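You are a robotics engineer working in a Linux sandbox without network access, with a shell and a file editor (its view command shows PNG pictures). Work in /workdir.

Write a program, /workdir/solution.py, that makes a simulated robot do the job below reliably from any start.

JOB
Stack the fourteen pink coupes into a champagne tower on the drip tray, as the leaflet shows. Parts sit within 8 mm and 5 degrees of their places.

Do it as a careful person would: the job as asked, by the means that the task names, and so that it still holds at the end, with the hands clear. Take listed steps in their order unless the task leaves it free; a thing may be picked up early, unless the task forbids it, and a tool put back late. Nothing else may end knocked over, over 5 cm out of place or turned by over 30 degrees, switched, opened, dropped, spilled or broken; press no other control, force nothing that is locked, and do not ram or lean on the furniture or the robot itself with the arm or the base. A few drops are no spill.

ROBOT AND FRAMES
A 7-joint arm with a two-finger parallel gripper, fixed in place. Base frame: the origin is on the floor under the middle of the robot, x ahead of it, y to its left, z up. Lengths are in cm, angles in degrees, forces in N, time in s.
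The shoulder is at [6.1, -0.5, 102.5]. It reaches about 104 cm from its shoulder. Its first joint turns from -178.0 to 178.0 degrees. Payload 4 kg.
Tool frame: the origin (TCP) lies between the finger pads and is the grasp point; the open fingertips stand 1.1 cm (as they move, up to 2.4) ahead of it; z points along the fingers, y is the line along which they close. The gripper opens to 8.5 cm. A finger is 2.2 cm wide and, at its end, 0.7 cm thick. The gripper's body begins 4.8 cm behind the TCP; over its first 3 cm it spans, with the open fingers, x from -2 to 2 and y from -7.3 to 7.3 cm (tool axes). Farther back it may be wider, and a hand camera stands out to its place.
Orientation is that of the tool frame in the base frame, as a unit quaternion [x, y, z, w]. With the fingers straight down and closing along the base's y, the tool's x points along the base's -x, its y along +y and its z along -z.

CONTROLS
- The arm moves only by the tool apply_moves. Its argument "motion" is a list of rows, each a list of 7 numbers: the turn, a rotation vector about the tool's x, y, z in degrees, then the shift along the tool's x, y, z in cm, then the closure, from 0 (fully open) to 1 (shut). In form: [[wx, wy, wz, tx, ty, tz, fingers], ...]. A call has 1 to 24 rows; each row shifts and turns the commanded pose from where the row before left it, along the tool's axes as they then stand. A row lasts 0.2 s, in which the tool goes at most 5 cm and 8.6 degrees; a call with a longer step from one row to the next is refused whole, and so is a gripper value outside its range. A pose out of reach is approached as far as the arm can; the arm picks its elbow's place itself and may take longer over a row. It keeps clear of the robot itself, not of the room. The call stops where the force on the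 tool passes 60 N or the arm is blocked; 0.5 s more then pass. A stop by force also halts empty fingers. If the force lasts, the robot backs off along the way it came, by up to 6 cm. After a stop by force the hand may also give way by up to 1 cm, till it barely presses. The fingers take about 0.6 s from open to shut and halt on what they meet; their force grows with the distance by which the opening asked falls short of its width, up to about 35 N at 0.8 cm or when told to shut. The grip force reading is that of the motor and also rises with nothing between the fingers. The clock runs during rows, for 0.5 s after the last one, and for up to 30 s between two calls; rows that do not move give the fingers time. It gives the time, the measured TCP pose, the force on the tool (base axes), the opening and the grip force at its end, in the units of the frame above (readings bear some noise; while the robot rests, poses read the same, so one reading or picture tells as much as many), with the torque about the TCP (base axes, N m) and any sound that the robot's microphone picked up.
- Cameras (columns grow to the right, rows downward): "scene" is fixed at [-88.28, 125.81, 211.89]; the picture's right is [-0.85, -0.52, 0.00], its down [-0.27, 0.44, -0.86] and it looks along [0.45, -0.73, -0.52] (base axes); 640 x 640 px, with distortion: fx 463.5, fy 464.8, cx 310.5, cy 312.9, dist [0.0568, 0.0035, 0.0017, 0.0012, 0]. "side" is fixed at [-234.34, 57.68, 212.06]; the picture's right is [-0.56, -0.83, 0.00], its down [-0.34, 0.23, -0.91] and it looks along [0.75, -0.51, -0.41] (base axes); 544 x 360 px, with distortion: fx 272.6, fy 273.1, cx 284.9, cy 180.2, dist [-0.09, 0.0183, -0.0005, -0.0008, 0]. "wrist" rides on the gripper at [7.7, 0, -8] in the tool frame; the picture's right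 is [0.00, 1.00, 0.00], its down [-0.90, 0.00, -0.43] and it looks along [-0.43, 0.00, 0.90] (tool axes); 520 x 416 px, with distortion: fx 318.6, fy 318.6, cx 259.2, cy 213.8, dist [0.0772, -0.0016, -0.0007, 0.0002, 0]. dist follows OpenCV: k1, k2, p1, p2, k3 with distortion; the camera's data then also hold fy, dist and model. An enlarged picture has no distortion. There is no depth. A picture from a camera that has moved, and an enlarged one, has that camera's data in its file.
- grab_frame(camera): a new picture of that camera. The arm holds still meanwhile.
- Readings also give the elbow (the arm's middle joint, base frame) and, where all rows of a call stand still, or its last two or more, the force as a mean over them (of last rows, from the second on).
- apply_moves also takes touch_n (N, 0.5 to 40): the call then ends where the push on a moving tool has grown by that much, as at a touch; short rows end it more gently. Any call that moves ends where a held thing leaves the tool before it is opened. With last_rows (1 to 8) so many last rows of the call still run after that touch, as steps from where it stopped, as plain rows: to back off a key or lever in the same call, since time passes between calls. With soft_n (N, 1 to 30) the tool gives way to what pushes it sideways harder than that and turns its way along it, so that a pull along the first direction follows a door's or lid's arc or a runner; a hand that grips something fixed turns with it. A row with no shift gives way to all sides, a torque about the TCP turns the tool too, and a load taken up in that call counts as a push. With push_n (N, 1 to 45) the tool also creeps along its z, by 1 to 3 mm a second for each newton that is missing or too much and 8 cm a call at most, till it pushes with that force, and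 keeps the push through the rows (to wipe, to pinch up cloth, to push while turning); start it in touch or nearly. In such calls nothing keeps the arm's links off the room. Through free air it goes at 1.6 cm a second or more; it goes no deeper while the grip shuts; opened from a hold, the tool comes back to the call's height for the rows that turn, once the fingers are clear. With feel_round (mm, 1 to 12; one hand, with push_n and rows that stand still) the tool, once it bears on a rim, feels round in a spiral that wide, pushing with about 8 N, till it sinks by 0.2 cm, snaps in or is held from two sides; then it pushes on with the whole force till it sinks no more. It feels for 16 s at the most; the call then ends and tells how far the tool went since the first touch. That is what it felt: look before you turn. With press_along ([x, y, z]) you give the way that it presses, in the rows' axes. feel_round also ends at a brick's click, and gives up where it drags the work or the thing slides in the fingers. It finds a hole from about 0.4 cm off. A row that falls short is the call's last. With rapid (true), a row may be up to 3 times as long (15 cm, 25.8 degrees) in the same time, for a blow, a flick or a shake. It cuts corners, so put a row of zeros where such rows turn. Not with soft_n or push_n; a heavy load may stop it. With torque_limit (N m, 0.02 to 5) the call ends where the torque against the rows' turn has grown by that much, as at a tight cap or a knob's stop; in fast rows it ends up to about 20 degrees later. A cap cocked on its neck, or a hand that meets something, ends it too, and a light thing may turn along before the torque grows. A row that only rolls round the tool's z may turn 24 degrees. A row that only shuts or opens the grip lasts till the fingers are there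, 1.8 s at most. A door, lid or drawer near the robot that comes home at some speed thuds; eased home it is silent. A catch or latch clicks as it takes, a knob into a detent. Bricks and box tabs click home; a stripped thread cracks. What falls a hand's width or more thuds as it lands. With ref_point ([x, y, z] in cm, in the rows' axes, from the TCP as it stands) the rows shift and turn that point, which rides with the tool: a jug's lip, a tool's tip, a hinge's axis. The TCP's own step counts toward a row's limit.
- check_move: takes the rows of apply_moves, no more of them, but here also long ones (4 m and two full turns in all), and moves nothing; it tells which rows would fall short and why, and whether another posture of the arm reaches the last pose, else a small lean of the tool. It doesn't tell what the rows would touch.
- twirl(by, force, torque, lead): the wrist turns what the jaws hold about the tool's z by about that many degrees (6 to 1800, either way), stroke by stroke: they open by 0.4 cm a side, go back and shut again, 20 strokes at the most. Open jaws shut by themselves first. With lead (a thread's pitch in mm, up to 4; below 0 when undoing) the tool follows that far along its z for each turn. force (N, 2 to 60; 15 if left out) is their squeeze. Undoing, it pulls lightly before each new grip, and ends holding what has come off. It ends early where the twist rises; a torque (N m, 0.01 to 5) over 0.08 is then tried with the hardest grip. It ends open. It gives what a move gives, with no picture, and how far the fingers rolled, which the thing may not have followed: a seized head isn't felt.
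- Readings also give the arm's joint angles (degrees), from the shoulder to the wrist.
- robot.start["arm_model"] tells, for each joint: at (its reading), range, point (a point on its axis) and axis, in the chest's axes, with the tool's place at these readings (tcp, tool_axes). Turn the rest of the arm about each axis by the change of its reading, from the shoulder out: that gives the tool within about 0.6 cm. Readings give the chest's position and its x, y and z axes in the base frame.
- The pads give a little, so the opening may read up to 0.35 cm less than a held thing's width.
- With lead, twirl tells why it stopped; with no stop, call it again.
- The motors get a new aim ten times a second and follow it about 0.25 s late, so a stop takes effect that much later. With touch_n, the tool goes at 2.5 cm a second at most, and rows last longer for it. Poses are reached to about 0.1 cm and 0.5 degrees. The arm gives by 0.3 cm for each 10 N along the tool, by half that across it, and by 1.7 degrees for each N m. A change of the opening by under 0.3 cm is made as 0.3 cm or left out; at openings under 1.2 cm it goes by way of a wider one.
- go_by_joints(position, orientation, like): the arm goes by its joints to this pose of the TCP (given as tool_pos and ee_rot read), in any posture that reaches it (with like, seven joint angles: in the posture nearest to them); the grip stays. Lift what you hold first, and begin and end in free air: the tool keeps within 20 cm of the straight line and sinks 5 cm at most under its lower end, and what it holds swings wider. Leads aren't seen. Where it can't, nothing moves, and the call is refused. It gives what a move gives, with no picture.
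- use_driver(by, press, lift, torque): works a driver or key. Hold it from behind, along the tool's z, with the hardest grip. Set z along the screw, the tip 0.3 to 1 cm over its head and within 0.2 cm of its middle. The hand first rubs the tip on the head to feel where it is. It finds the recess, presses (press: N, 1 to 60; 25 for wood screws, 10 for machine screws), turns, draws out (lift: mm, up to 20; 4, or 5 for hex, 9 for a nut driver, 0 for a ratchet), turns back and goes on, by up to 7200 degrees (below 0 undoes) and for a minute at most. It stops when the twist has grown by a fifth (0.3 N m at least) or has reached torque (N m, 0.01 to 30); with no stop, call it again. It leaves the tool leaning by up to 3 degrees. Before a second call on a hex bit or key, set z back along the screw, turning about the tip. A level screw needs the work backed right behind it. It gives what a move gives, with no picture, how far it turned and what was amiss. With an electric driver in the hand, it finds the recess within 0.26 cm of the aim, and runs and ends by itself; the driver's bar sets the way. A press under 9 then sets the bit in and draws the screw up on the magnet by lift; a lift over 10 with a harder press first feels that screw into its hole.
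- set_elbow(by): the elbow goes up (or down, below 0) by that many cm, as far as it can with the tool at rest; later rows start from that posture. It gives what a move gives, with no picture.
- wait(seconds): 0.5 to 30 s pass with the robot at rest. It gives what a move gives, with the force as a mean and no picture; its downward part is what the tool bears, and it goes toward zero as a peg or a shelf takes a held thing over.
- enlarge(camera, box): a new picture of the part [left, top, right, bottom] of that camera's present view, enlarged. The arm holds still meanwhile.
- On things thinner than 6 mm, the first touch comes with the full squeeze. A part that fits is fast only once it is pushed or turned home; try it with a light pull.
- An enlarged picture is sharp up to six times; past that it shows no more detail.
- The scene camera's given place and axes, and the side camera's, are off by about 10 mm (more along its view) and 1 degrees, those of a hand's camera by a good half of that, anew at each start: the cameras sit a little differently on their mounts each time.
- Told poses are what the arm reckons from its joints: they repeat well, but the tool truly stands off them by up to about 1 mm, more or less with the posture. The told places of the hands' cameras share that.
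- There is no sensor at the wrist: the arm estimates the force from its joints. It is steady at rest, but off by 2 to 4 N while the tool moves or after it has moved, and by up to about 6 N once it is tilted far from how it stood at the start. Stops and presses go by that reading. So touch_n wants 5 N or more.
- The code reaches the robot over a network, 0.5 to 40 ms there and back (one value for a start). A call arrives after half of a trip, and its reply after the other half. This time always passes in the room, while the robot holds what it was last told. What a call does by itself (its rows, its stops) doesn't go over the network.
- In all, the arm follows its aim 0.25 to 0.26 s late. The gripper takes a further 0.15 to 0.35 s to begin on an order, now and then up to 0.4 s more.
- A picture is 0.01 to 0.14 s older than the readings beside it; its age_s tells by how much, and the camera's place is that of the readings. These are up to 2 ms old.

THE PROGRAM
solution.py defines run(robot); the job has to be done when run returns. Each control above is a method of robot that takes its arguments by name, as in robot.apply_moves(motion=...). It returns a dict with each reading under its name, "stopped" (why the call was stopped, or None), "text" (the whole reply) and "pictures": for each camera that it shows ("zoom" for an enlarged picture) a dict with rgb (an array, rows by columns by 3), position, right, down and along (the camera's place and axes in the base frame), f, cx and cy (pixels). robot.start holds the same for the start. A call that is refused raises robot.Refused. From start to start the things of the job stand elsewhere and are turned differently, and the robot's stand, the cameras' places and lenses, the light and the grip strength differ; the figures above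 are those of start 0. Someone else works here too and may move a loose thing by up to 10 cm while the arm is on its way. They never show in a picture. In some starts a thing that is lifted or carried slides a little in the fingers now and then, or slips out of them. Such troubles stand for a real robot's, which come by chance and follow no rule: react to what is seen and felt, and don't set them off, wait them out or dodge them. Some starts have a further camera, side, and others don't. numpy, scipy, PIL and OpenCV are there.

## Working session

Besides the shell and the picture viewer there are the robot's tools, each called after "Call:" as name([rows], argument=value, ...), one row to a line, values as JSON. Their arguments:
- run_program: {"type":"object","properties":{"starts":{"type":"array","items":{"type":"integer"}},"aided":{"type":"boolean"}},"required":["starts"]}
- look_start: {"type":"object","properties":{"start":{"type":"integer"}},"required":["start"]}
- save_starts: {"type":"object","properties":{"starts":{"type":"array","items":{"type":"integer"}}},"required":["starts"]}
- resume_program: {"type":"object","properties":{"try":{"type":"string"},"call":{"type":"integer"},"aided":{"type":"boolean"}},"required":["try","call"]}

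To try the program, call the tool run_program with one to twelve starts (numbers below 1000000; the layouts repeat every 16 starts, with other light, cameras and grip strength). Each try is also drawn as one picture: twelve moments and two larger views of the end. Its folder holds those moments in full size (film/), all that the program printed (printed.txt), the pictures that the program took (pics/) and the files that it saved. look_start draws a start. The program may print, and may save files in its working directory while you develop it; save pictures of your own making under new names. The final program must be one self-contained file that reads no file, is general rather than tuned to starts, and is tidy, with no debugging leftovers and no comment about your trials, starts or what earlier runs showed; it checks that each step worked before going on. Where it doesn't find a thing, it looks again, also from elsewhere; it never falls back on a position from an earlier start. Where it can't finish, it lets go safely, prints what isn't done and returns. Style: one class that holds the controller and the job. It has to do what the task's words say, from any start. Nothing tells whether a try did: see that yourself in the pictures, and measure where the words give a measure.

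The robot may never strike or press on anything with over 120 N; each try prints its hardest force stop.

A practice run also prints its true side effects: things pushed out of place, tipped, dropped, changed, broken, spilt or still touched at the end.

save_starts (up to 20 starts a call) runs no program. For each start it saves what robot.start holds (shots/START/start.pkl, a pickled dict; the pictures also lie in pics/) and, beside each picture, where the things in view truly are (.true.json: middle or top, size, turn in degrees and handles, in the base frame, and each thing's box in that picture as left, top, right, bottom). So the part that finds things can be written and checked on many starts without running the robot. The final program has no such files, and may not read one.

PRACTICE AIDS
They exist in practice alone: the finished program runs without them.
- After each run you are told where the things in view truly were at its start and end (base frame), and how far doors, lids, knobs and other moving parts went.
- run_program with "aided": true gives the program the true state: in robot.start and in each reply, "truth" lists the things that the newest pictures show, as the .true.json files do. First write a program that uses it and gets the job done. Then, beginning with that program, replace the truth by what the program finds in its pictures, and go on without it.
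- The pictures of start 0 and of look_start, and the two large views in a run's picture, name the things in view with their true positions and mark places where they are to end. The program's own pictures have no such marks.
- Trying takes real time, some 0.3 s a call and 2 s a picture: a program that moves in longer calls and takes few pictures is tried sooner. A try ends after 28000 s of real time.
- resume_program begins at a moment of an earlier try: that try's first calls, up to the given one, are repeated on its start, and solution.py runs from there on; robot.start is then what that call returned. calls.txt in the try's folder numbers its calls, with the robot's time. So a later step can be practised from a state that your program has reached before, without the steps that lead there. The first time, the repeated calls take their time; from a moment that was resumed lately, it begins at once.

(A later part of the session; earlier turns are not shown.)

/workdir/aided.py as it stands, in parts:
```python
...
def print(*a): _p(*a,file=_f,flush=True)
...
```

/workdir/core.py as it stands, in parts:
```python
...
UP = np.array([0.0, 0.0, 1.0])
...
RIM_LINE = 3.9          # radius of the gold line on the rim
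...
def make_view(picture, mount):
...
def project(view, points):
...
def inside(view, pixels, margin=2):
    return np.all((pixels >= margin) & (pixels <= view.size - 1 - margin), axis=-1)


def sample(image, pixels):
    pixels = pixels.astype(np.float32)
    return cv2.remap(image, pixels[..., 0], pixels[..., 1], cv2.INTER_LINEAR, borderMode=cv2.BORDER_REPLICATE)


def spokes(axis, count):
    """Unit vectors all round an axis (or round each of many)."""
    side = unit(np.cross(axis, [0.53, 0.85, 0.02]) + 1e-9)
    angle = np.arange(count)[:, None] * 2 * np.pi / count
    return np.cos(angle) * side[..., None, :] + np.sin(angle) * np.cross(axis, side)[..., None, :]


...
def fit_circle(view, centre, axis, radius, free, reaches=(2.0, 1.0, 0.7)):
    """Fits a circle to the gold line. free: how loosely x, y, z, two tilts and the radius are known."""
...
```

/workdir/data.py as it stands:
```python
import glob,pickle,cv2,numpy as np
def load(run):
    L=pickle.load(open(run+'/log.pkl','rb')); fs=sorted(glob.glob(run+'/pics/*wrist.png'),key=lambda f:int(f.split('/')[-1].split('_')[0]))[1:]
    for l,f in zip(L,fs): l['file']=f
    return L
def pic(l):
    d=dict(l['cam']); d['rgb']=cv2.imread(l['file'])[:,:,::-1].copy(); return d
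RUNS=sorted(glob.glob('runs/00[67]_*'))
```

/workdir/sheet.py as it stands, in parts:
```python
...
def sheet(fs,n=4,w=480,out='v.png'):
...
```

Call:
run_program(starts=[3,9])

```text
start 3: the program ran to its end; ended at 1347 s after 748 calls; force stops 0; side effects: none; picture: runs/010_start3/film.png
truly, at the start (base frame, cm): drip tray middle [44.4, 20.9, 74.8], turned -45.0 degrees; champagne coupe middle [23.4, 28.8, 78.9], turned -131.0 degrees; champagne coupe middle [30.6, 40.3, 78.9], turned 125.0 degrees; champagne coupe middle [52.4, 50.7, 78.9], turned 96.0 degrees; champagne coupe middle [14.7, 59.6, 78.9], turned -85.0 degrees; champagne coupe middle [21.0, 47.5, 78.9], turned 129.0 degrees; champagne coupe middle [43.2, 67.8, 78.9], turned 56.0 degrees; champagne coupe middle [7.5, 44.3, 78.9], turned 145.0 degrees; champagne coupe middle [54.0, 0.8, 78.9], turned 135.0 degrees; champagne coupe middle [62.7, 10.4, 78.9], turned 132.0 degrees; champagne coupe middle [68.6, 26.9, 78.9], turned 125.0 degrees; champagne coupe middle [60.4, -10.5, 78.9], turned -7.0 degrees; champagne coupe middle [72.2, 3.0, 78.9], turned 117.0 degrees; champagne coupe middle [81.5, 12.7, 78.9], turned -32.0 degrees; champagne coupe middle [84.4, -9.3, 78.9], turned 8.0 degrees
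truly, at the end (base frame, cm): drip tray middle [44.4, 20.9, 74.8], turned -45.0 degrees; champagne coupe middle [44.6, 21.1, 99.0], turned 179.0 degrees; champagne coupe middle [38.6, 21.0, 89.2], turned 100.0 degrees; champagne coupe middle [38.7, 26.9, 79.4], turned 89.0 degrees; champagne coupe middle [32.5, 21.1, 79.4], turned -128.0 degrees; champagne coupe middle [44.6, 26.8, 89.2], turned 86.0 degrees; champagne coupe middle [50.2, 26.9, 79.4], turned -26.0 degrees; champagne coupe middle [44.2, 14.9, 89.2], turned 59.0 degrees; champagne coupe middle [50.0, 21.0, 89.2], turned 115.0 degrees; champagne coupe middle [38.3, 15.0, 79.4], turned 122.0 degrees; champagne coupe middle [44.4, 20.6, 79.4], turned -166.0 degrees; champagne coupe middle [44.2, 9.0, 79.4], turned 3.0 degrees; champagne coupe middle [50.5, 14.9, 79.4], turned 117.0 degrees; champagne coupe middle [56.1, 20.9, 79.4], turned -60.0 degrees; champagne coupe middle [44.6, 33.1, 79.4], turned 55.0 degrees
Taking stock again: a coupe does not stand where it was set.
Taking stock again: a coupe does not stand where it was set.
Taking stock again: the tower is not as it was built.
Taking stock again: no coupe can be brought to the next place.
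Taking stock again: no coupe can be brought to the next place.
Taking stock again: no coupe can be brought to the next place.
Taking stock again: no coupe can be brought to the next place.
Taking stock again: no coupe can be brought to the next place.
Not done.

start 9: the program ran to its end; ended at 1411 s after 726 calls; force stops 0; side effects: none; picture: runs/010_start9/film.png
truly, at the start (base frame, cm): drip tray middle [39.8, 31.4, 74.8], turned -48.0 degrees; champagne coupe middle [15.0, 40.7, 78.9], turned 129.0 degrees; champagne coupe middle [24.3, 48.1, 78.9], turned 102.0 degrees; champagne coupe middle [33.4, 59.3, 78.9], turned -25.0 degrees; champagne coupe middle [6.0, 46.1, 78.9], turned 132.0 degrees; champagne coupe middle [14.9, 56.2, 78.9], turned 139.0 degrees; champagne coupe middle [20.6, 66.9, 78.9], turned 76.0 degrees; champagne coupe middle [-2.2, 60.7, 78.9], turned -58.0 degrees; champagne coupe middle [49.1, 9.2, 78.9], turned 137.0 degrees; champagne coupe middle [81.2, 21.4, 78.9], turned 129.0 degrees; champagne coupe middle [79.4, 7.5, 78.9], turned -45.0 degrees; champagne coupe middle [53.8, 0.1, 78.9], turned 136.0 degrees; champagne coupe middle [65.3, 6.3, 78.9], turned 123.0 degrees; champagne coupe middle [67.0, 24.5, 78.9], turned 166.0 degrees; champagne coupe middle [60.4, -8.7, 78.9], turned 137.0 degrees
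truly, at the end (base frame, cm): drip tray middle [39.8, 31.4, 74.8], turned -48.0 degrees; champagne coupe middle [39.8, 31.4, 99.0], turned 94.0 degrees; champagne coupe middle [40.1, 37.4, 89.2], turned 80.0 degrees; champagne coupe middle [39.6, 31.4, 79.4], turned -93.0 degrees; champagne coupe middle [33.8, 31.6, 89.2], turned 81.0 degrees; champagne coupe middle [33.5, 25.7, 79.4], turned 55.0 degrees; champagne coupe middle [51.3, 31.1, 79.4], turned -28.0 degrees; champagne coupe middle [45.4, 25.2, 79.4], turned -161.0 degrees; champagne coupe middle [39.4, 25.5, 89.2], turned 123.0 degrees; champagne coupe middle [40.2, 43.0, 79.4], turned 166.0 degrees; champagne coupe middle [46.0, 36.9, 79.4], turned 61.0 degrees; champagne coupe middle [45.5, 31.2, 89.2], turned 130.0 degrees; champagne coupe middle [28.0, 31.7, 79.4], turned 173.0 degrees; champagne coupe middle [34.0, 37.5, 79.4], turned -163.0 degrees; champagne coupe middle [39.0, 19.6, 79.4], turned 141.0 degrees
Taking stock again: the tower is not as it was built.
Taking stock again: no coupe can be brought to the next place.
Taking stock again: no coupe can be brought to the next place.
Taking stock again: no coupe can be brought to the next place.
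Taking stock again: no coupe can be brought to the next place.
Taking stock again: no coupe can be brought to the next place.
Taking stock again: no coupe can be brought to the next place.
Taking stock again: no coupe can be brought to the next place.
Not done.
```

```bash
cd /workdir && grep -v '^      #' runs/010_start3/dbg.txt | cut -c1-260 | head -130
```

```text
CLEAR
CALIB [ 0.42 -0.39  0.24] [ 0.25  0.02 -0.04] table 74.09 [44.45 20.86 44.52]
CALIB [ 0.42 -0.39  0.24] [ 0.26  0.02 -0.04] table 74.09 [44.45 20.86 44.52]
STOCK True 13 14 [[84.4, -9.4, 83.9], [60.4, -10.5, 83.9], [72.2, 2.9, 83.9], [68.6, 26.8, 83.9], [81.6, 12.7, 83.9], [62.7, 10.3, 83.9], [54.1, 0.8, 83.9], [52.5, 50.6, 83.9], [43.3, 67.7, 83.9], [14.8, 59.6, 83.9], [21.1, 47.4, 83.9], [7.7, 44.2, 83.9], [30.
=== step [84.36 -9.35 83.89] -> [44.55 32.74 84.39] slot 0 lean 26 turns [0, 0]
   HELD [ 0.14  0.06 -0.1 ] tilt [-0.7   0.55] rim [84.45 -9.41 98.32] share 0.44/0.55
   HELD [ 0.19  0.15 -0.16] tilt [4.92 2.14] rim [44.69 32.76 98.3 ] share 0.44/0.55
   HELD [ 0.19  0.15 -0.14] tilt [-1.48  0.04] rim [44.6  32.73 84.79] share 0.44/0.54
   HELD [ 0.15  0.17 -0.11] tilt [-2.21 -0.46] rim [44.58 32.75 86.3 ] share 0.44/0.54
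   HELD [ 0.16  0.14 -0.18] tilt [ 1.17 -0.04] rim [44.55 32.83 84.69] share 0.44/0.54
   PLACED 0 [0.12 0.33 0.  ]
=== step [43.33 67.75 83.89] -> [50.44 26.75 84.39] slot 1 lean 26 turns [0, -60]
   HELD [0.03 0.01 0.06] tilt [-1.28 -5.69] rim [43.51 67.73 98.06] share 0.49/0.56
   HELD [ 0.01 -0.1   0.16] tilt [-0.18  1.11] rim [50.51 26.81 97.98] share 0.52/0.56
   HELD [ 0.01 -0.1   0.16] tilt [-0.43 -0.05] rim [50.43 26.8  84.53] share 0.54/0.56
UPSET a coupe does not stand where it was set
CLEAR
TOWER [(0, 0.39), (1, 0.99)]
STOCK True 9 14 [[60.5, -10.5, 83.9], [72.2, 2.9, 83.9], [68.6, 26.8, 83.9], [81.5, 12.7, 83.9], [62.7, 10.3, 83.9], [54.1, 0.8, 83.9], [52.5, 50.6, 83.9], [21.1, 47.4, 83.9], [14.8, 59.6, 83.9], [30.8, 40.3, 83.9], [7.6, 44.3, 83.9], [23.5, 28.7, 83.9], [44.7
=== step [49.53 27.14 84.39] -> [50.44 26.75 84.39] slot 1 lean 0 turns [-60, -50]
   HELD [ 0.01 -0.1   0.06] tilt [-0.29  0.29] rim [49.51 27.16 98.06] share 0.44/0.51
   HELD [ 0.01 -0.1   0.07] tilt [-0.05 -0.02] rim [50.48 26.69 98.22] share 0.47/0.52
   HELD [-0.   -0.06  0.03] tilt [0.51 0.06] rim [50.36 26.85 84.37] share 0.46/0.51
   PLACED 1 [-0.16  0.05  0.  ]
=== step [81.54 12.66 83.89] -> [56.33 20.76 84.39] slot 2 lean 18 turns [0, -45]
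   HELD [0.01 0.06 0.03] tilt [-4.61  1.83] rim [81.74 12.52 98.12] share 0.49/0.54
   HELD [ 0.03 -0.    0.02] tilt [0.29 0.15] rim [56.43 20.81 98.29] share 0.49/0.55
   HELD [-0.02  0.04  0.05] tilt [-0.43  0.03] rim [56.24 20.79 84.53] share 0.48/0.55
UPSET a coupe does not stand where it was set
CLEAR
TOWER [(0, 0.32), (1, 0.26), (2, 0.86)]
STOCK True 9 14 [[60.4, -10.5, 83.9], [72.2, 2.9, 83.9], [68.7, 26.8, 83.9], [62.7, 10.3, 83.9], [54.1, 0.8, 83.9], [52.5, 50.6, 83.9], [14.8, 59.6, 83.9], [21.1, 47.4, 83.9], [7.7, 44.2, 83.9], [30.8, 40.3, 83.9], [23.5, 28.7, 83.9], [44.7, 33.0, 84.4], [50.2
=== step [55.66 21.3  84.39] -> [56.33 20.76 84.39] slot 2 lean 0 turns [-45, -40]
   HELD [ 0.05 -0.01  0.15] tilt [-1.37  0.52] rim [55.61 21.36 98.13] share 0.44/0.51
   HELD [-0.02 -0.01  0.12] tilt [ 0.17 -0.21] rim [56.3  20.73 98.25] share 0.46/0.51
   HELD [0.01 0.01 0.07] tilt [ 0.24 -0.02] rim [56.33 20.76 84.35] share 0.44/0.50
   PLACED 2 [-0.17  0.05  0.  ]
=== step [52.53 50.62 83.89] -> [38.56 26.85 84.39] slot 3 lean 10 turns [0, 0]
   HELD [-0.03  0.14  0.15] tilt [-3.19 -2.77] rim [52.71 50.55 97.92] share 0.51/0.53
   HELD [-0.04  0.15  0.16] tilt [0.03 0.52] rim [38.53 26.87 98.12] share 0.51/0.53
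   HELD [-0.01  0.17  0.14] tilt [-0.56 -0.79] rim [38.62 26.86 84.38] share 0.51/0.53
   PLACED 3 [-0.41 -0.44  0.  ]
=== step [38.15 26.41 84.39] -> [38.56 26.85 84.39] slot 3 lean 0 turns [0, 0]
   HELD [-0.08  0.1   0.03] tilt [ 0.36 -0.48] rim [38.16 26.28 98.21] share 0.48/0.49
   HELD [-0.1   0.14  0.04] tilt [0.12 0.03] rim [38.57 26.84 98.18] share 0.49/0.49
   HELD [-0.09  0.16 -0.04] tilt [0.53 0.01] rim [38.74 26.82 84.34] share 0.49/0.49
   PLACED 3 [ 0.24 -0.03  0.  ]
=== step [68.66 26.78 83.89] -> [44.48 20.83 84.39] slot 4 lean 10 turns [0, 60]
   HELD [-0.01  0.03  0.05] tilt [ 0.69 -0.42] rim [68.59 26.68 98.15] share 0.48/0.52
   HELD [0.   0.09 0.04] tilt [ 1.79 -3.79] rim [44.45 20.77 98.01] share 0.45/0.52
   HELD [-0.04  0.11  0.05] tilt [-0.28 -0.81] rim [44.54 20.78 84.46] share 0.47/0.52
   PLACED 4 [ 0.34 -0.62  0.  ]
=== step [44.79 20.24 84.39] -> [44.48 20.83 84.39] slot 4 lean 0 turns [60, 60]
   HELD [-0.03  0.1   0.1 ] tilt [ 0.79 -2.26] rim [44.97 20.23 98.22] share 0.48/0.50
   HELD [-0.04  0.1   0.09] tilt [-0.29  0.08] rim [44.46 20.88 98.22] share 0.47/0.50
   HELD [-0.03  0.11  0.04] tilt [-0.14  0.86] rim [44.43 20.85 84.4 ] share 0.47/0.50
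   PLACED 4 [ 0.03 -0.38  0.  ]
=== step [72.24  2.93 83.89] -> [50.44 14.78 84.39] slot 5 lean 0 turns [0, -15]
   HELD [-0.05  0.11  0.1 ] tilt [0.24 0.01] rim [72.23  2.87 98.13] share 0.49/0.49
   HELD [-0.05  0.11  0.05] tilt [ 0.05 -0.08] rim [50.44 14.68 98.23] share 0.49/0.50
   HELD [-0.09  0.08  0.02] tilt [0.75 0.33] rim [50.39 14.71 84.36] share 0.49/0.49
   HELD [-0.07  0.07  0.06] tilt [0.85 0.32] rim [50.42 14.72 85.86] share 0.50/0.50
   HELD [-0.07  0.11  0.01] tilt [ 0.51 -0.29] rim [50.49 14.81 84.37] share 0.49/0.49
   PLACED 5 [0.2 0.  0. ]
=== step [14.83 59.58 83.89] -> [32.57 20.96 84.39] slot 6 lean 0 turns [0, 0]
   HELD [0.01 0.15 0.11] tilt [-0.19 -2.06] rim [14.96 59.6  98.17] share 0.43/0.51
   HELD [-0.01  0.15  0.06] tilt [0.99 1.56] rim [32.56 21.04 98.33] share 0.46/0.50
   HELD [ 0.01  0.12 -0.02] tilt [ 0.79 -0.42] rim [32.6  21.05 84.37] share 0.47/0.50
   PLACED 6 [-0.04  0.03  0.  ]
=== step [62.72 10.35 83.89] -> [38.4  14.91 84.39] slot 7 lean 0 turns [0, -25]
   HELD [-0.08 -0.08  0.13] tilt [-0.71  0.1 ] rim [62.62 10.32 98.09] share 0.51/0.51
   HELD [-0.02 -0.07  0.08] tilt [-0.06 -0.72] rim [38.42 14.91 98.25] share 0.46/0.51
   HELD [-0.07 -0.09  0.06] tilt [ 0.62 -0.13] rim [38.34 14.99 84.38] share 0.48/0.51
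   PLACED 7 [-0.16 -0.05  0.  ]
=== step [ 60.45 -10.51  83.89] -> [44.35  8.98 84.39] slot 8 lean 0 turns [0, -15]
   HELD [ 0.01 -0.06  0.11] tilt [-1.17 -0.26] rim [ 60.4  -10.54  98.02] share 0.47/0.52
   HELD [ 0.03 -0.05  0.04] tilt [0.81 0.04] rim [44.38  8.93 98.27] share 0.48/0.52
   HELD [ 0.   -0.07  0.12] tilt [0.04 0.21] rim [44.27  9.03 84.33] share 0.48/0.51
   PLACED 8 [-0.15 -0.07  0.  ]
=== step [21.15 47.42 83.89] -> [44.5  26.8  94.19] slot 9 lean 0 turns [5, 0]
   HELD [-0.    0.15  0.16] tilt [-0.69 -2.11] rim [21.29 47.39 98.04] share 0.53/0.53
   HELD [-0.03  0.1   0.1 ] tilt [1.63 1.25] rim [44.44 26.81 98.4 ] share 0.51/0.52
   HELD [-0.01  0.1  -0.02] tilt [-0.21  0.08] rim [44.56 26.76 94.14] share 0.50/0.50
   PLACED 9 [ 0.12 -0.06  0.  ]
=== step [54.1   0.79 83.89] -> [50.39 20.81 94.19] slot 10 lean 0 turns [0, -45]
   HELD [-0.05  0.01  0.15] tilt [-2.16  0.13] rim [ 54.07   0.66 107.8 ] share 0.44/0.51
   HELD [-0.05 -0.04  0.15] tilt [0.14 0.53] rim [ 50.46  20.91 107.95] share 0.42/0.52
   HELD [-0.03 -0.05  0.11] tilt [-0.11 -0.34] rim [50.45 20.8  94.15] share 0.42/0.52
   PLACED 10 [-0.36  0.12  0.  ]
=== step [30.78 40.26 83.89] -> [38.51 20.91 94.19] slot 11 lean 0 turns [0, 0]
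   HELD [-0.1   0.09  0.04] tilt [-0.05 -1.05] rim [ 30.77  40.13 107.99] share 0.49/0.49
   HELD [-0.11  0.05 -0.01] tilt [1.62 1.43] rim [ 38.49  20.95 108.02] share 0.46/0.49
   HELD [-0.05  0.08 -0.06] tilt [ 0.31 -0.2 ] rim [38.68 20.88 94.17] share 0.49/0.49
   PLACED 11 [0.17 0.02 0.  ]
=== step [ 7.65 44.2  83.89] -> [44.39 14.91 94.19] slot 12 lean 0 turns [0, -20]
   HELD [0.03 0.16 0.05] tilt [-1.01 -1.67] rim [  7.74  44.17 107.85] share 0.48/0.51
   HELD [0.09 0.03 0.08] tilt [ 0.38 -0.04] rim [ 44.41  15.07 108.05] share 0.47/0.51
   HELD [0.08 0.04 0.03] tilt [ 0.42 -0.26] rim [44.37 14.87 94.17] share 0.49/0.51
   PLACED 12 [-0.21 -0.08  0.  ]
=== step [23.45 28.7  83.89] -> [ 44.45  20.86 103.99] slot 13 lean 0 turns [20, 0]
   HELD [-0.09  0.17  0.1 ] tilt [-0.15 -1.34] rim [ 23.57  28.6  107.95] share 0.46/0.50
   HELD [-0.04  0.15  0.  ] tilt [1.66 1.67] rim [ 44.46  21.01 108.11] share 0.47/0.49
   HELD [-0.03  0.1   0.02] tilt [-0.26 -0.27] rim [ 44.49  20.9  103.98] share 0.49/0.49
   PLACED 13 [0.21 0.14 0.  ]
TOWER [(0, 0.33), (8, 0.11), (6, 0.06), (3, 0.26), (5, 0.22), (2, 0.17), (11, 0.17), (12, 0.19), (9, 0.17), (10, 0.34), (13, 0.26)]
UPSET the tower is not as it was built
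CLEAR
TOWER [(0, 0.33), (8, 0.12), (6, 0.06), (3, 0.24), (2, 0.17), (5, 0.22), (7, 0.16), (11, 0.16), (12, 0.19), (9, 0.16), (10, 0.33), (13, 0.26)]
STOCK False 9 12 [[44.7, 33.0, 84.4], [44.2, 8.9, 84.4], [32.5, 21.0, 84.4], [38.8, 26.9, 84.4], [56.2, 20.8, 84.4], [50.6, 14.9, 84.4], [38.3, 14.9, 84.4], [38.7, 20.9, 94.2], [44.2, 14.8, 94.2], [44.7, 26.8, 94.2], [50.1, 20.9, 94.2], [44.7, 21.0, 104.0]]
TOWER [(0, 0.33), (6, 0.06), (8, 0.12), (3, 0.26), (2, 0.18), (5, 0.22), (11, 0.17), (12, 0.17), (9, 0.17), (10, 0.32), (13, 0.27)]
STOCK False 13 11 [[44.7, 33.0, 84.4], [32.6, 21.0, 84.4], [44.3, 8.9, 84.4], [38.8, 26.9, 84.4], [56.2, 20.8, 84.4], [50.6, 14.9, 84.4], [38.7, 20.9, 94.2], [44.3, 14.8, 94.2], [44.7, 26.8, 94.2], [50.1, 20.9, 94.2], [44.7, 21.0, 104.0]]
TOWER [(0, 0.31), (6, 0.07), (8, 0.14), (3, 0.23), (2, 0.19), (5, 0.2), (11, 0.15), (12, 0.21), (9, 0.14), (10, 0.35), (13, 0.25)]
STOCK False 19 11 [[44.7, 33.0, 84.4], [32.5, 21.0, 84.4], [44.2, 8.9, 84.4], [38.8, 26.9, 84.4], [56.1, 20.8, 84.4], [50.5, 14.9, 84.4], [38.7, 20.9, 94.2], [44.2, 14.8, 94.2], [44.6, 26.8, 94.2], [50.1, 20.9, 94.2], [44.7, 21.0, 104.0]]
UPSET no coupe can be brought to the next place
CLEAR
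TOWER [(0, 0.33), (8, 0.13), (6, 0.08), (3, 0.24), (2, 0.17), (5, 0.22), (11, 0.16), (12, 0.19), (9, 0.16), (10, 0.33), (13, 0.27)]
STOCK False 9 11 [[44.7, 33.0, 84.4], [44.2, 8.9, 84.4], [32.5, 21.0, 84.4], [38.8, 26.9, 84.4], [56.2, 20.8, 84.4], [50.6, 14.9, 84.4], [38.7, 20.9, 94.2], [44.2, 14.8, 94.2], [44.7, 26.8, 94.2], [50.1, 20.9, 94.2], [44.7, 21.0, 104.0]]
TOWER [(0, 0.33), (6, 0.07), (8, 0.13), (3, 0.26), (5, 0.21), (2, 0.18), (11, 0.16), (12, 0.19), (9, 0.16), (10, 0.34), (13, 0.25)]
STOCK False 13 11 [[44.7, 33.0, 84.4], [32.5, 21.0, 84.4], [44.2, 8.9, 84.4], [38.8, 26.9, 84.4], [50.5, 14.9, 84.4], [56.2, 20.8, 84.4], [38.7, 20.9, 94.2], [44.2, 14.8, 94.2], [44.7, 26.8, 94.2], [50.1, 20.9, 94.2], [44.7, 21.0, 104.0]]
TOWER [(0, 0.34), (6, 0.07), (8, 0.12), (3, 0.24), (2, 0.18), (5, 0.22), (11, 0.16), (12, 0.19), (9, 0.16), (10, 0.33), (13, 0.26)]
STOCK False 19 11 [[44.7, 33.1, 84.4], [32.5, 21.0, 84.4], [44.2, 8.9, 84.4], [38.8, 26.9, 84.4], [56.2, 20.8, 84.4], [50.6, 14.9, 84.4], [38.7, 20.9, 94.2], [44.2, 14.8, 94.2], [44.7, 26.8, 94.2], [50.1, 20.9, 94.2], [44.7, 21.0, 104.0]]
UPSET no coupe can be brought to the next place
CLEAR
TOWER [(0, 0.32), (8, 0.13), (6, 0.06), (3, 0.24), (2, 0.18), (5, 0.21), (11, 0.16), (12, 0.2), (9, 0.16), (10, 0.32), (13, 0.26)]
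STOCK False 9 11 [[44.7, 33.0, 84.4], [44.2, 8.9, 84.4], [32.5, 21.0, 84.4], [38.8, 26.9, 84.4], [56.2, 20.8, 84.4], [50.5, 14.9, 84.4], [38.7, 20.9, 94.2], [44.2, 14.8, 94.2], [44.7, 26.8, 94.2], [50.1, 20.9, 94.2], [44.7, 21.0, 104.0]]
TOWER [(0, 0.32), (8, 0.12), (6, 0.07), (3, 0.23), (2, 0.17), (5, 0.22), (11, 0.16), (12, 0.19), (9, 0.16), (10, 0.33), (13, 0.25)]
STOCK False 13 11 [[44.7, 33.0, 84.4], [44.2, 8.9, 84.4], [32.5, 21.0, 84.4], [38.8, 26.9, 84.4], [56.2, 20.8, 84.4], [50.6, 14.9, 84.4], [38.7, 20.9, 94.2], [44.2, 14.8, 94.2], [44.7, 26.8, 94.2], [50.1, 20.9, 94.2], [44.7, 21.0, 104.0]]
TOWER [(0, 0.32), (6, 0.06), (8, 0.12), (3, 0.23), (2, 0.17), (5, 0.22), (11, 0.16), (12, 0.19), (9, 0.16), (10, 0.33), (13, 0.26)]
STOCK False 19 11 [[44.7, 33.0, 84.4], [32.5, 21.0, 84.4], [44.2, 8.9, 84.4], [38.8, 26.9, 84.4], [56.2, 20.8, 84.4], [50.6, 14.9, 84.4], [38.7, 20.9, 94.2], [44.2, 14.8, 94.2], [44.7, 26.8, 94.2], [50.1, 20.9, 94.2], [44.7, 21.0, 104.0]]
UPSET no coupe can be brought to the next place
```

View /workdir/runs/010_start3/film.png

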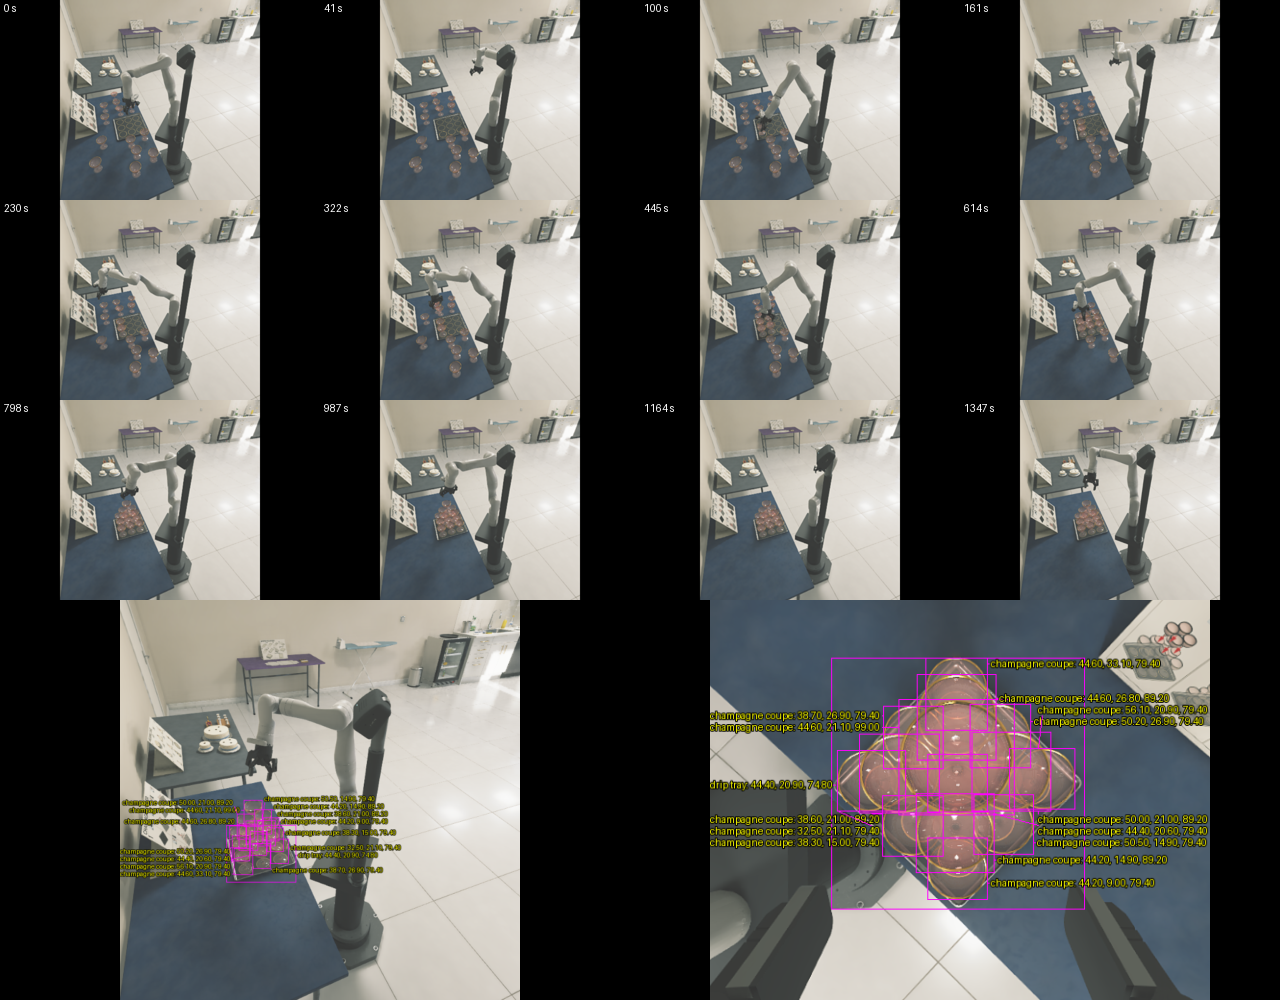

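```bash
cd /workdir && cat > t3.py <<'E'
import sys,cv2,numpy as np
from data import *; from core import *; from sheet import sheet
L=load(sys.argv[1])
for i,l in enumerate(L[:60]): print(i,l['n'],l['tag'],l['held'] is not None, end=' | ')
idx=[int(a) for a in sys.argv[2:]]
sheet([L[i]['file'] for i in idx],3,520)
E
python3 t3.py runs/010_start3 21 22 23 24 25 26
```

```text
0 7 ['take_stock', 'sweep'] False | 1 9 ['take_stock', 'sweep'] False | 2 11 ['take_stock', 'sweep'] False | 3 13 ['take_stock', 'sweep'] False | 4 15 ['take_stock', 'sweep'] False | 5 17 ['take_stock', 'sweep'] False | 6 19 ['take_stock', 'sweep'] False | 7 21 ['take_stock', 'sweep'] False | 8 23 ['take_stock', 'sweep'] False | 9 25 ['read_table', 'look_at'] False | 10 27 ['read_table', 'look_at'] False | 11 29 ['read_table', 'look_at'] False | 12 31 ['read_table', 'look_at'] False | 13 33 ['pick', 'pick'] False | 14 35 ['pick', 'pick'] False | 15 40 ['measure_held', 'measure_held'] True | 16 43 ['measure_held', 'measure_held'] True | 17 48 ['measure_held', 'measure_held'] True | 18 50 ['measure_held', 'measure_held'] True | 19 54 ['measure_held', 'measure_held'] True | 20 58 ['check', 'check'] False | 21 60 ['pick', 'pick'] False | 22 62 ['pick', 'pick'] False | 23 67 ['measure_held', 'measure_held'] True | 24 70 ['measure_held', 'measure_held'] True | 25 75 ['measure_held', 'measure_held'] True | 26 79 ['check', 'check'] False | 27 87 ['take_stock', 'sweep'] False | 28 89 ['take_stock', 'sweep'] False | 29 91 ['take_stock', 'sweep'] False | 30 93 ['take_stock', 'sweep'] False | 31 95 ['take_stock', 'sweep'] False | 32 97 ['take_stock', 'sweep'] False | 33 99 ['take_stock', 'sweep'] False | 34 101 ['take_stock', 'sweep'] False | 35 103 ['take_stock', 'sweep'] False | 36 105 ['read_tower', 'look_at']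 False | 37 107 ['read_tower', 'look_at'] False | 38 109 ['pick', 'pick'] False | 39 111 ['pick', 'pick'] False | 40 116 ['measure_held', 'measure_held'] True | 41 118 ['measure_held', 'measure_held'] True | 42 123 ['measure_held', 'measure_held'] True | 43 127 ['check', 'check'] False | 44 129 ['pick', 'pick'] False | 45 131 ['pick', 'pick'] False | 46 136 ['measure_held', 'measure_held'] True | 47 138 ['measure_held', 'measure_held'] True | 48 143 ['measure_held', 'measure_held'] True | 49 147 ['check', 'check'] False | 50 155 ['take_stock', 'sweep'] False | 51 157 ['take_stock', 'sweep'] False | 52 159 ['take_stock', 'sweep'] False | 53 161 ['take_stock', 'sweep'] False | 54 163 ['take_stock', 'sweep'] False | 55 165 ['take_stock', 'sweep'] False | 56 167 ['take_stock', 'sweep'] False | 57 169 ['take_stock', 'sweep'] False | 58 171 ['take_stock', 'sweep'] False | 59 173 ['read_tower', 'look_at'] False | 
```

View /workdir/v.png

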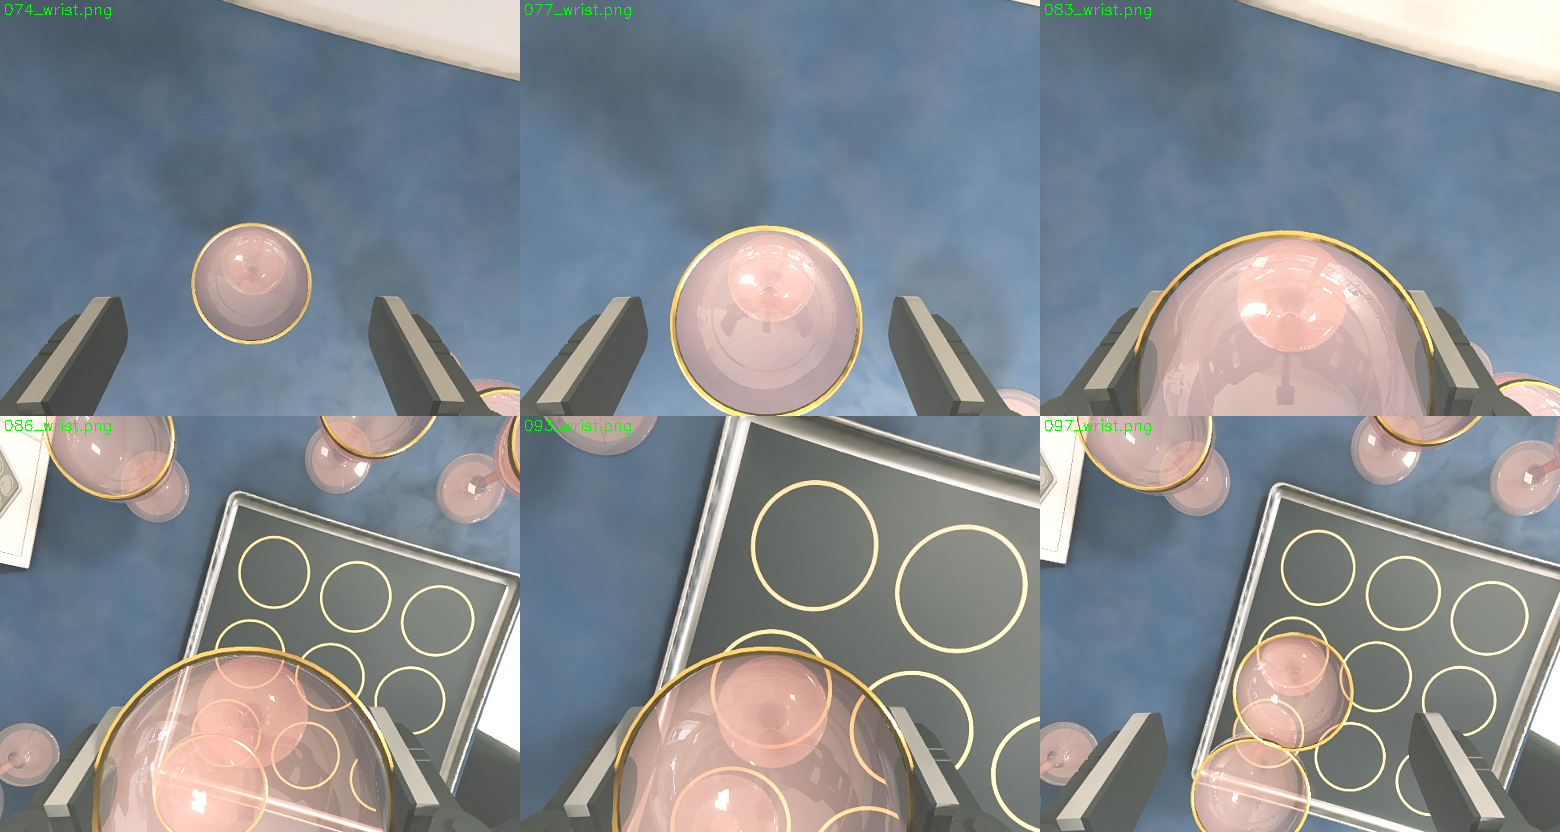

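```bash
cd /workdir && cat > t4.py <<'E'
import sys,cv2,numpy as np
from data import *; from sheet import sheet
ims=[]
rng=np.random.default_rng(1)
for run in RUNS+['runs/010_start3','runs/010_start9']:
    L=[l for l in load(run) if l['tag'] in ('near','hover','lifted') or l['tag'][-1]=='measure_held']
    for i in rng.choice(len(L),2,replace=False):
        im=cv2.imread(L[i]['file'])[190:416,120:402]
        f=im.astype(np.float32)
        pk=np.clip((f[...,2]-f[...,1])*3+20,0,255).astype(np.uint8)
        ims+= [im,cv2.cvtColor(pk,cv2.COLOR_GRAY2BGR)]
sheet(ims,8,230)
E
python3 t4.py
```

```text
(no output)
```

View /workdir/v.png

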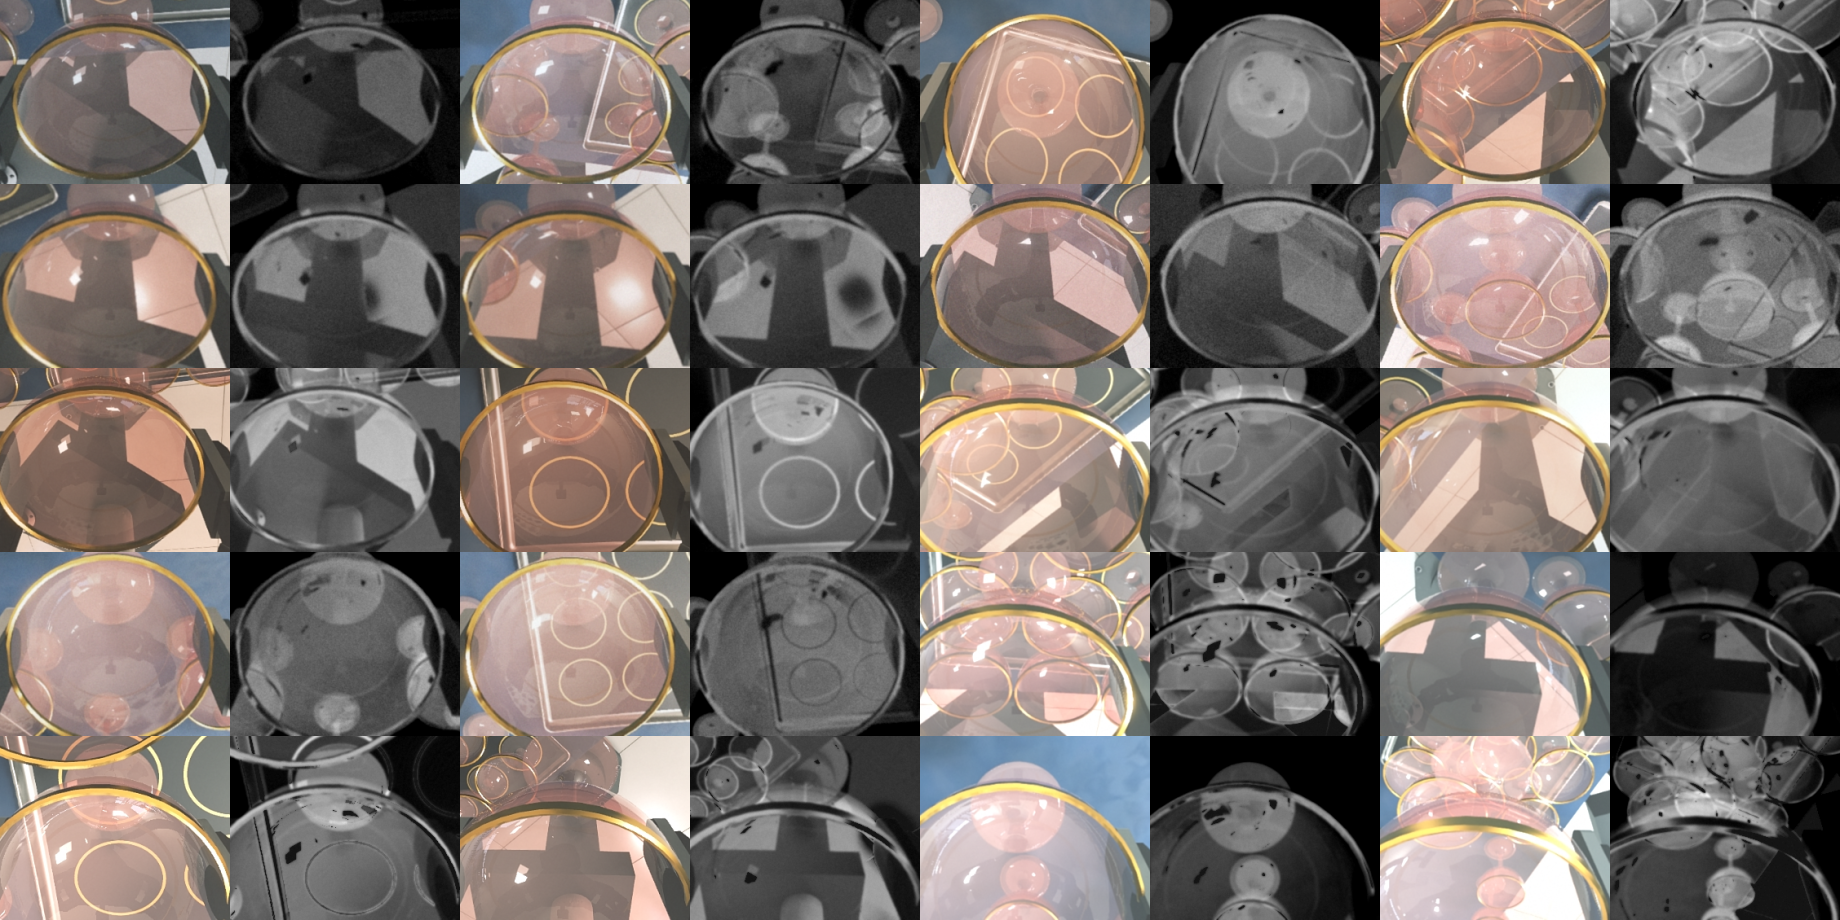

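```bash
cd /workdir && cat > t5.py <<'E'
import sys,cv2,numpy as np
from data import *; from core import *; from sheet import sheet
np.set_printoptions(precision=2, suppress=True, linewidth=200)
mounts=pickle.load(open('mounts.pkl','rb'))
def foot_scores(view, centres, axes, radius, cap=6):
    pink=cv2.GaussianBlur(view.rgb[...,0]-view.rgb[...,1],(0,0),1.0)
    out=spokes(axes,64)
    a=project(view,centres[:,None]+(radius-0.11)*out); b=project(view,centres[:,None]+(radius+0.11)*out)
    return np.mean(np.tanh((sample(pink,a)-sample(pink,b))/cap)*inside(view,b),1)
if __name__=='__main__':
  print(type(mounts), list(mounts)[:2])
  l=load(RUNS[0])[30]; print(l.keys(), l['tag'], l['truth'][:2])
E
python3 t5.py; sed -n 1,60p t2.py
```

```text
<class 'dict'> ['runs/006_start0', 'runs/006_start6']
dict_keys(['tag', 'truth', 'p', 'R', 'w', 'cam', 'file']) low [{'name': 'drip tray', 'centre': [45.6, 24.4, 74.8], 'size': [29.0, 29.0, 1.6], 'yaw': -45.0, 'tilt': 0, 'foot_top_z': [74.0, 75.6]}, {'name': 'champagne coupe', 'centre': [21.7, 30.8, 78.9], 'size': [8.0, 8.0, 9.8], 'yaw': 143.0, 'tilt': 0, 'foot_top_z': [74.0, 83.8]}]
from data import *; from vis import *
import time,pickle
np.set_printoptions(precision=2,suppress=True,linewidth=170)
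M=pickle.load(open('mounts.pkl','rb'))
for r in RUNS:
    L=load(r); print(r)
    for tag in ('over','low','placed','grasped','lifted','hover','near'):
        E=[]
        for l in L:
            if l['tag']!=tag: continue
            t=min([t for t in l['truth'] if 'coupe' in t['name']],key=lambda t:np.linalg.norm(np.array(t['centre'])+[0,0,4.9]-l['p']+[0,0,11*(tag in('over','placed'))]))
            if t['tilt']>2: continue
            c=np.array(t['centre'])+[0,0,4.9]; v=make_view(pic(l),M[r])
            f=fit_circle(v,c+[.1,-.1,0],UP,RIM_LINE,[1,1,0,0,0,.1] if tag in('over','low','placed') else [.5,.5,.5,.1,.1,0])
            y=l['R'][:,1]; x=np.cross(y,-UP); B=np.array([x,y,UP])
            E.append([*(B@(f.centre-c)),*np.degrees(B@f.axis)[:2],f.radius,f.share,(f.centre-l['p'])@y,c@y-l['p']@y])
        E=np.array(E)
        k=[0,1,5] if tag in('over','low','placed') else [0,1,2,3,4,7,8]
        print('  %8s'%tag,np.median(E,0)[k],'sd',(1.48*np.median(np.abs(E-np.median(E,0)),0))[k],'min share %.2f'%E[:,6].min())
```

```bash
cd /workdir && cat >> t5.py <<'E'
  for r in RUNS[:5]:
    S={}
    for l in load(r):
        if l['tag'] not in ('low','grasped'): continue
        t=min([t for t in l['truth'] if 'coupe' in t['name']],key=lambda t:np.linalg.norm(np.array(t['centre'])+[0,0,4.9]-l['p']))
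        if t['tilt']>0: continue
        c=np.array(t['centre'])+[0,0,4.9]; v=make_view(pic(l),mounts[r])
        f=fit_circle(v,c,UP,RIM_LINE,[.5,.5,0,0,0,.1]); c=f.centre
        g=np.array([[a,b,0] for a in np.arange(-.5,.51,.04) for b in np.arange(-.5,.51,.04)])
        best=max(((s.max(),rad,g[s.argmax()]) for rad in np.arange(2.7,3.3,.04) for s in [foot_scores(v,c-9.6*UP+g,np.tile(UP,(len(g),1)),rad)]),key=lambda x:x[0])
        y=l['R'][:,1]; x=np.cross(y,-UP)
        S.setdefault(l['tag'],[]).append([best[0],best[1],best[2]@x,best[2]@y])
    for k in S: print(r,k,np.median(S[k],0),np.std(S[k],0),np.min(S[k],0)[0])
E
python3 t5.py | tail -10
```

```text
runs/006_start0 low [ 0.84  3.22  0.09 -0.03] [0.04 0.01 0.04 0.02] 0.7347983121871948
runs/006_start0 grasped [ 0.83  3.22  0.1  -0.03] [0.03 0.02 0.03 0.03] 0.775544285774231
runs/006_start6 low [0.87 3.22 0.11 0.01] [0.05 0.02 0.06 0.02] 0.7554142475128174
runs/006_start6 grasped [0.87 3.2  0.06 0.  ] [0.03 0.02 0.04 0.02] 0.7979589700698853
runs/007_start1 low [0.78 3.22 0.06 0.  ] [0.17 0.06 0.19 0.08] 0.15502873063087463
runs/007_start1 grasped [0.8  3.22 0.05 0.02] [0.07 0.01 0.03 0.02] 0.635779857635498
runs/007_start12 low [ 0.7   3.24  0.11 -0.  ] [0.12 0.03 0.04 0.03] 0.550115704536438
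runs/007_start12 grasped [ 0.76  3.22  0.1  -0.  ] [0.1  0.02 0.06 0.03] 0.5388529896736145
runs/007_start14 low [ 0.87  3.18  0.02 -0.02] [0.05 0.03 0.05 0.02] 0.7567938566207886
runs/007_start14 grasped [ 0.87  3.18  0.02 -0.02] [0.04 0.02 0.05 0.02] 0.7744283676147461
```

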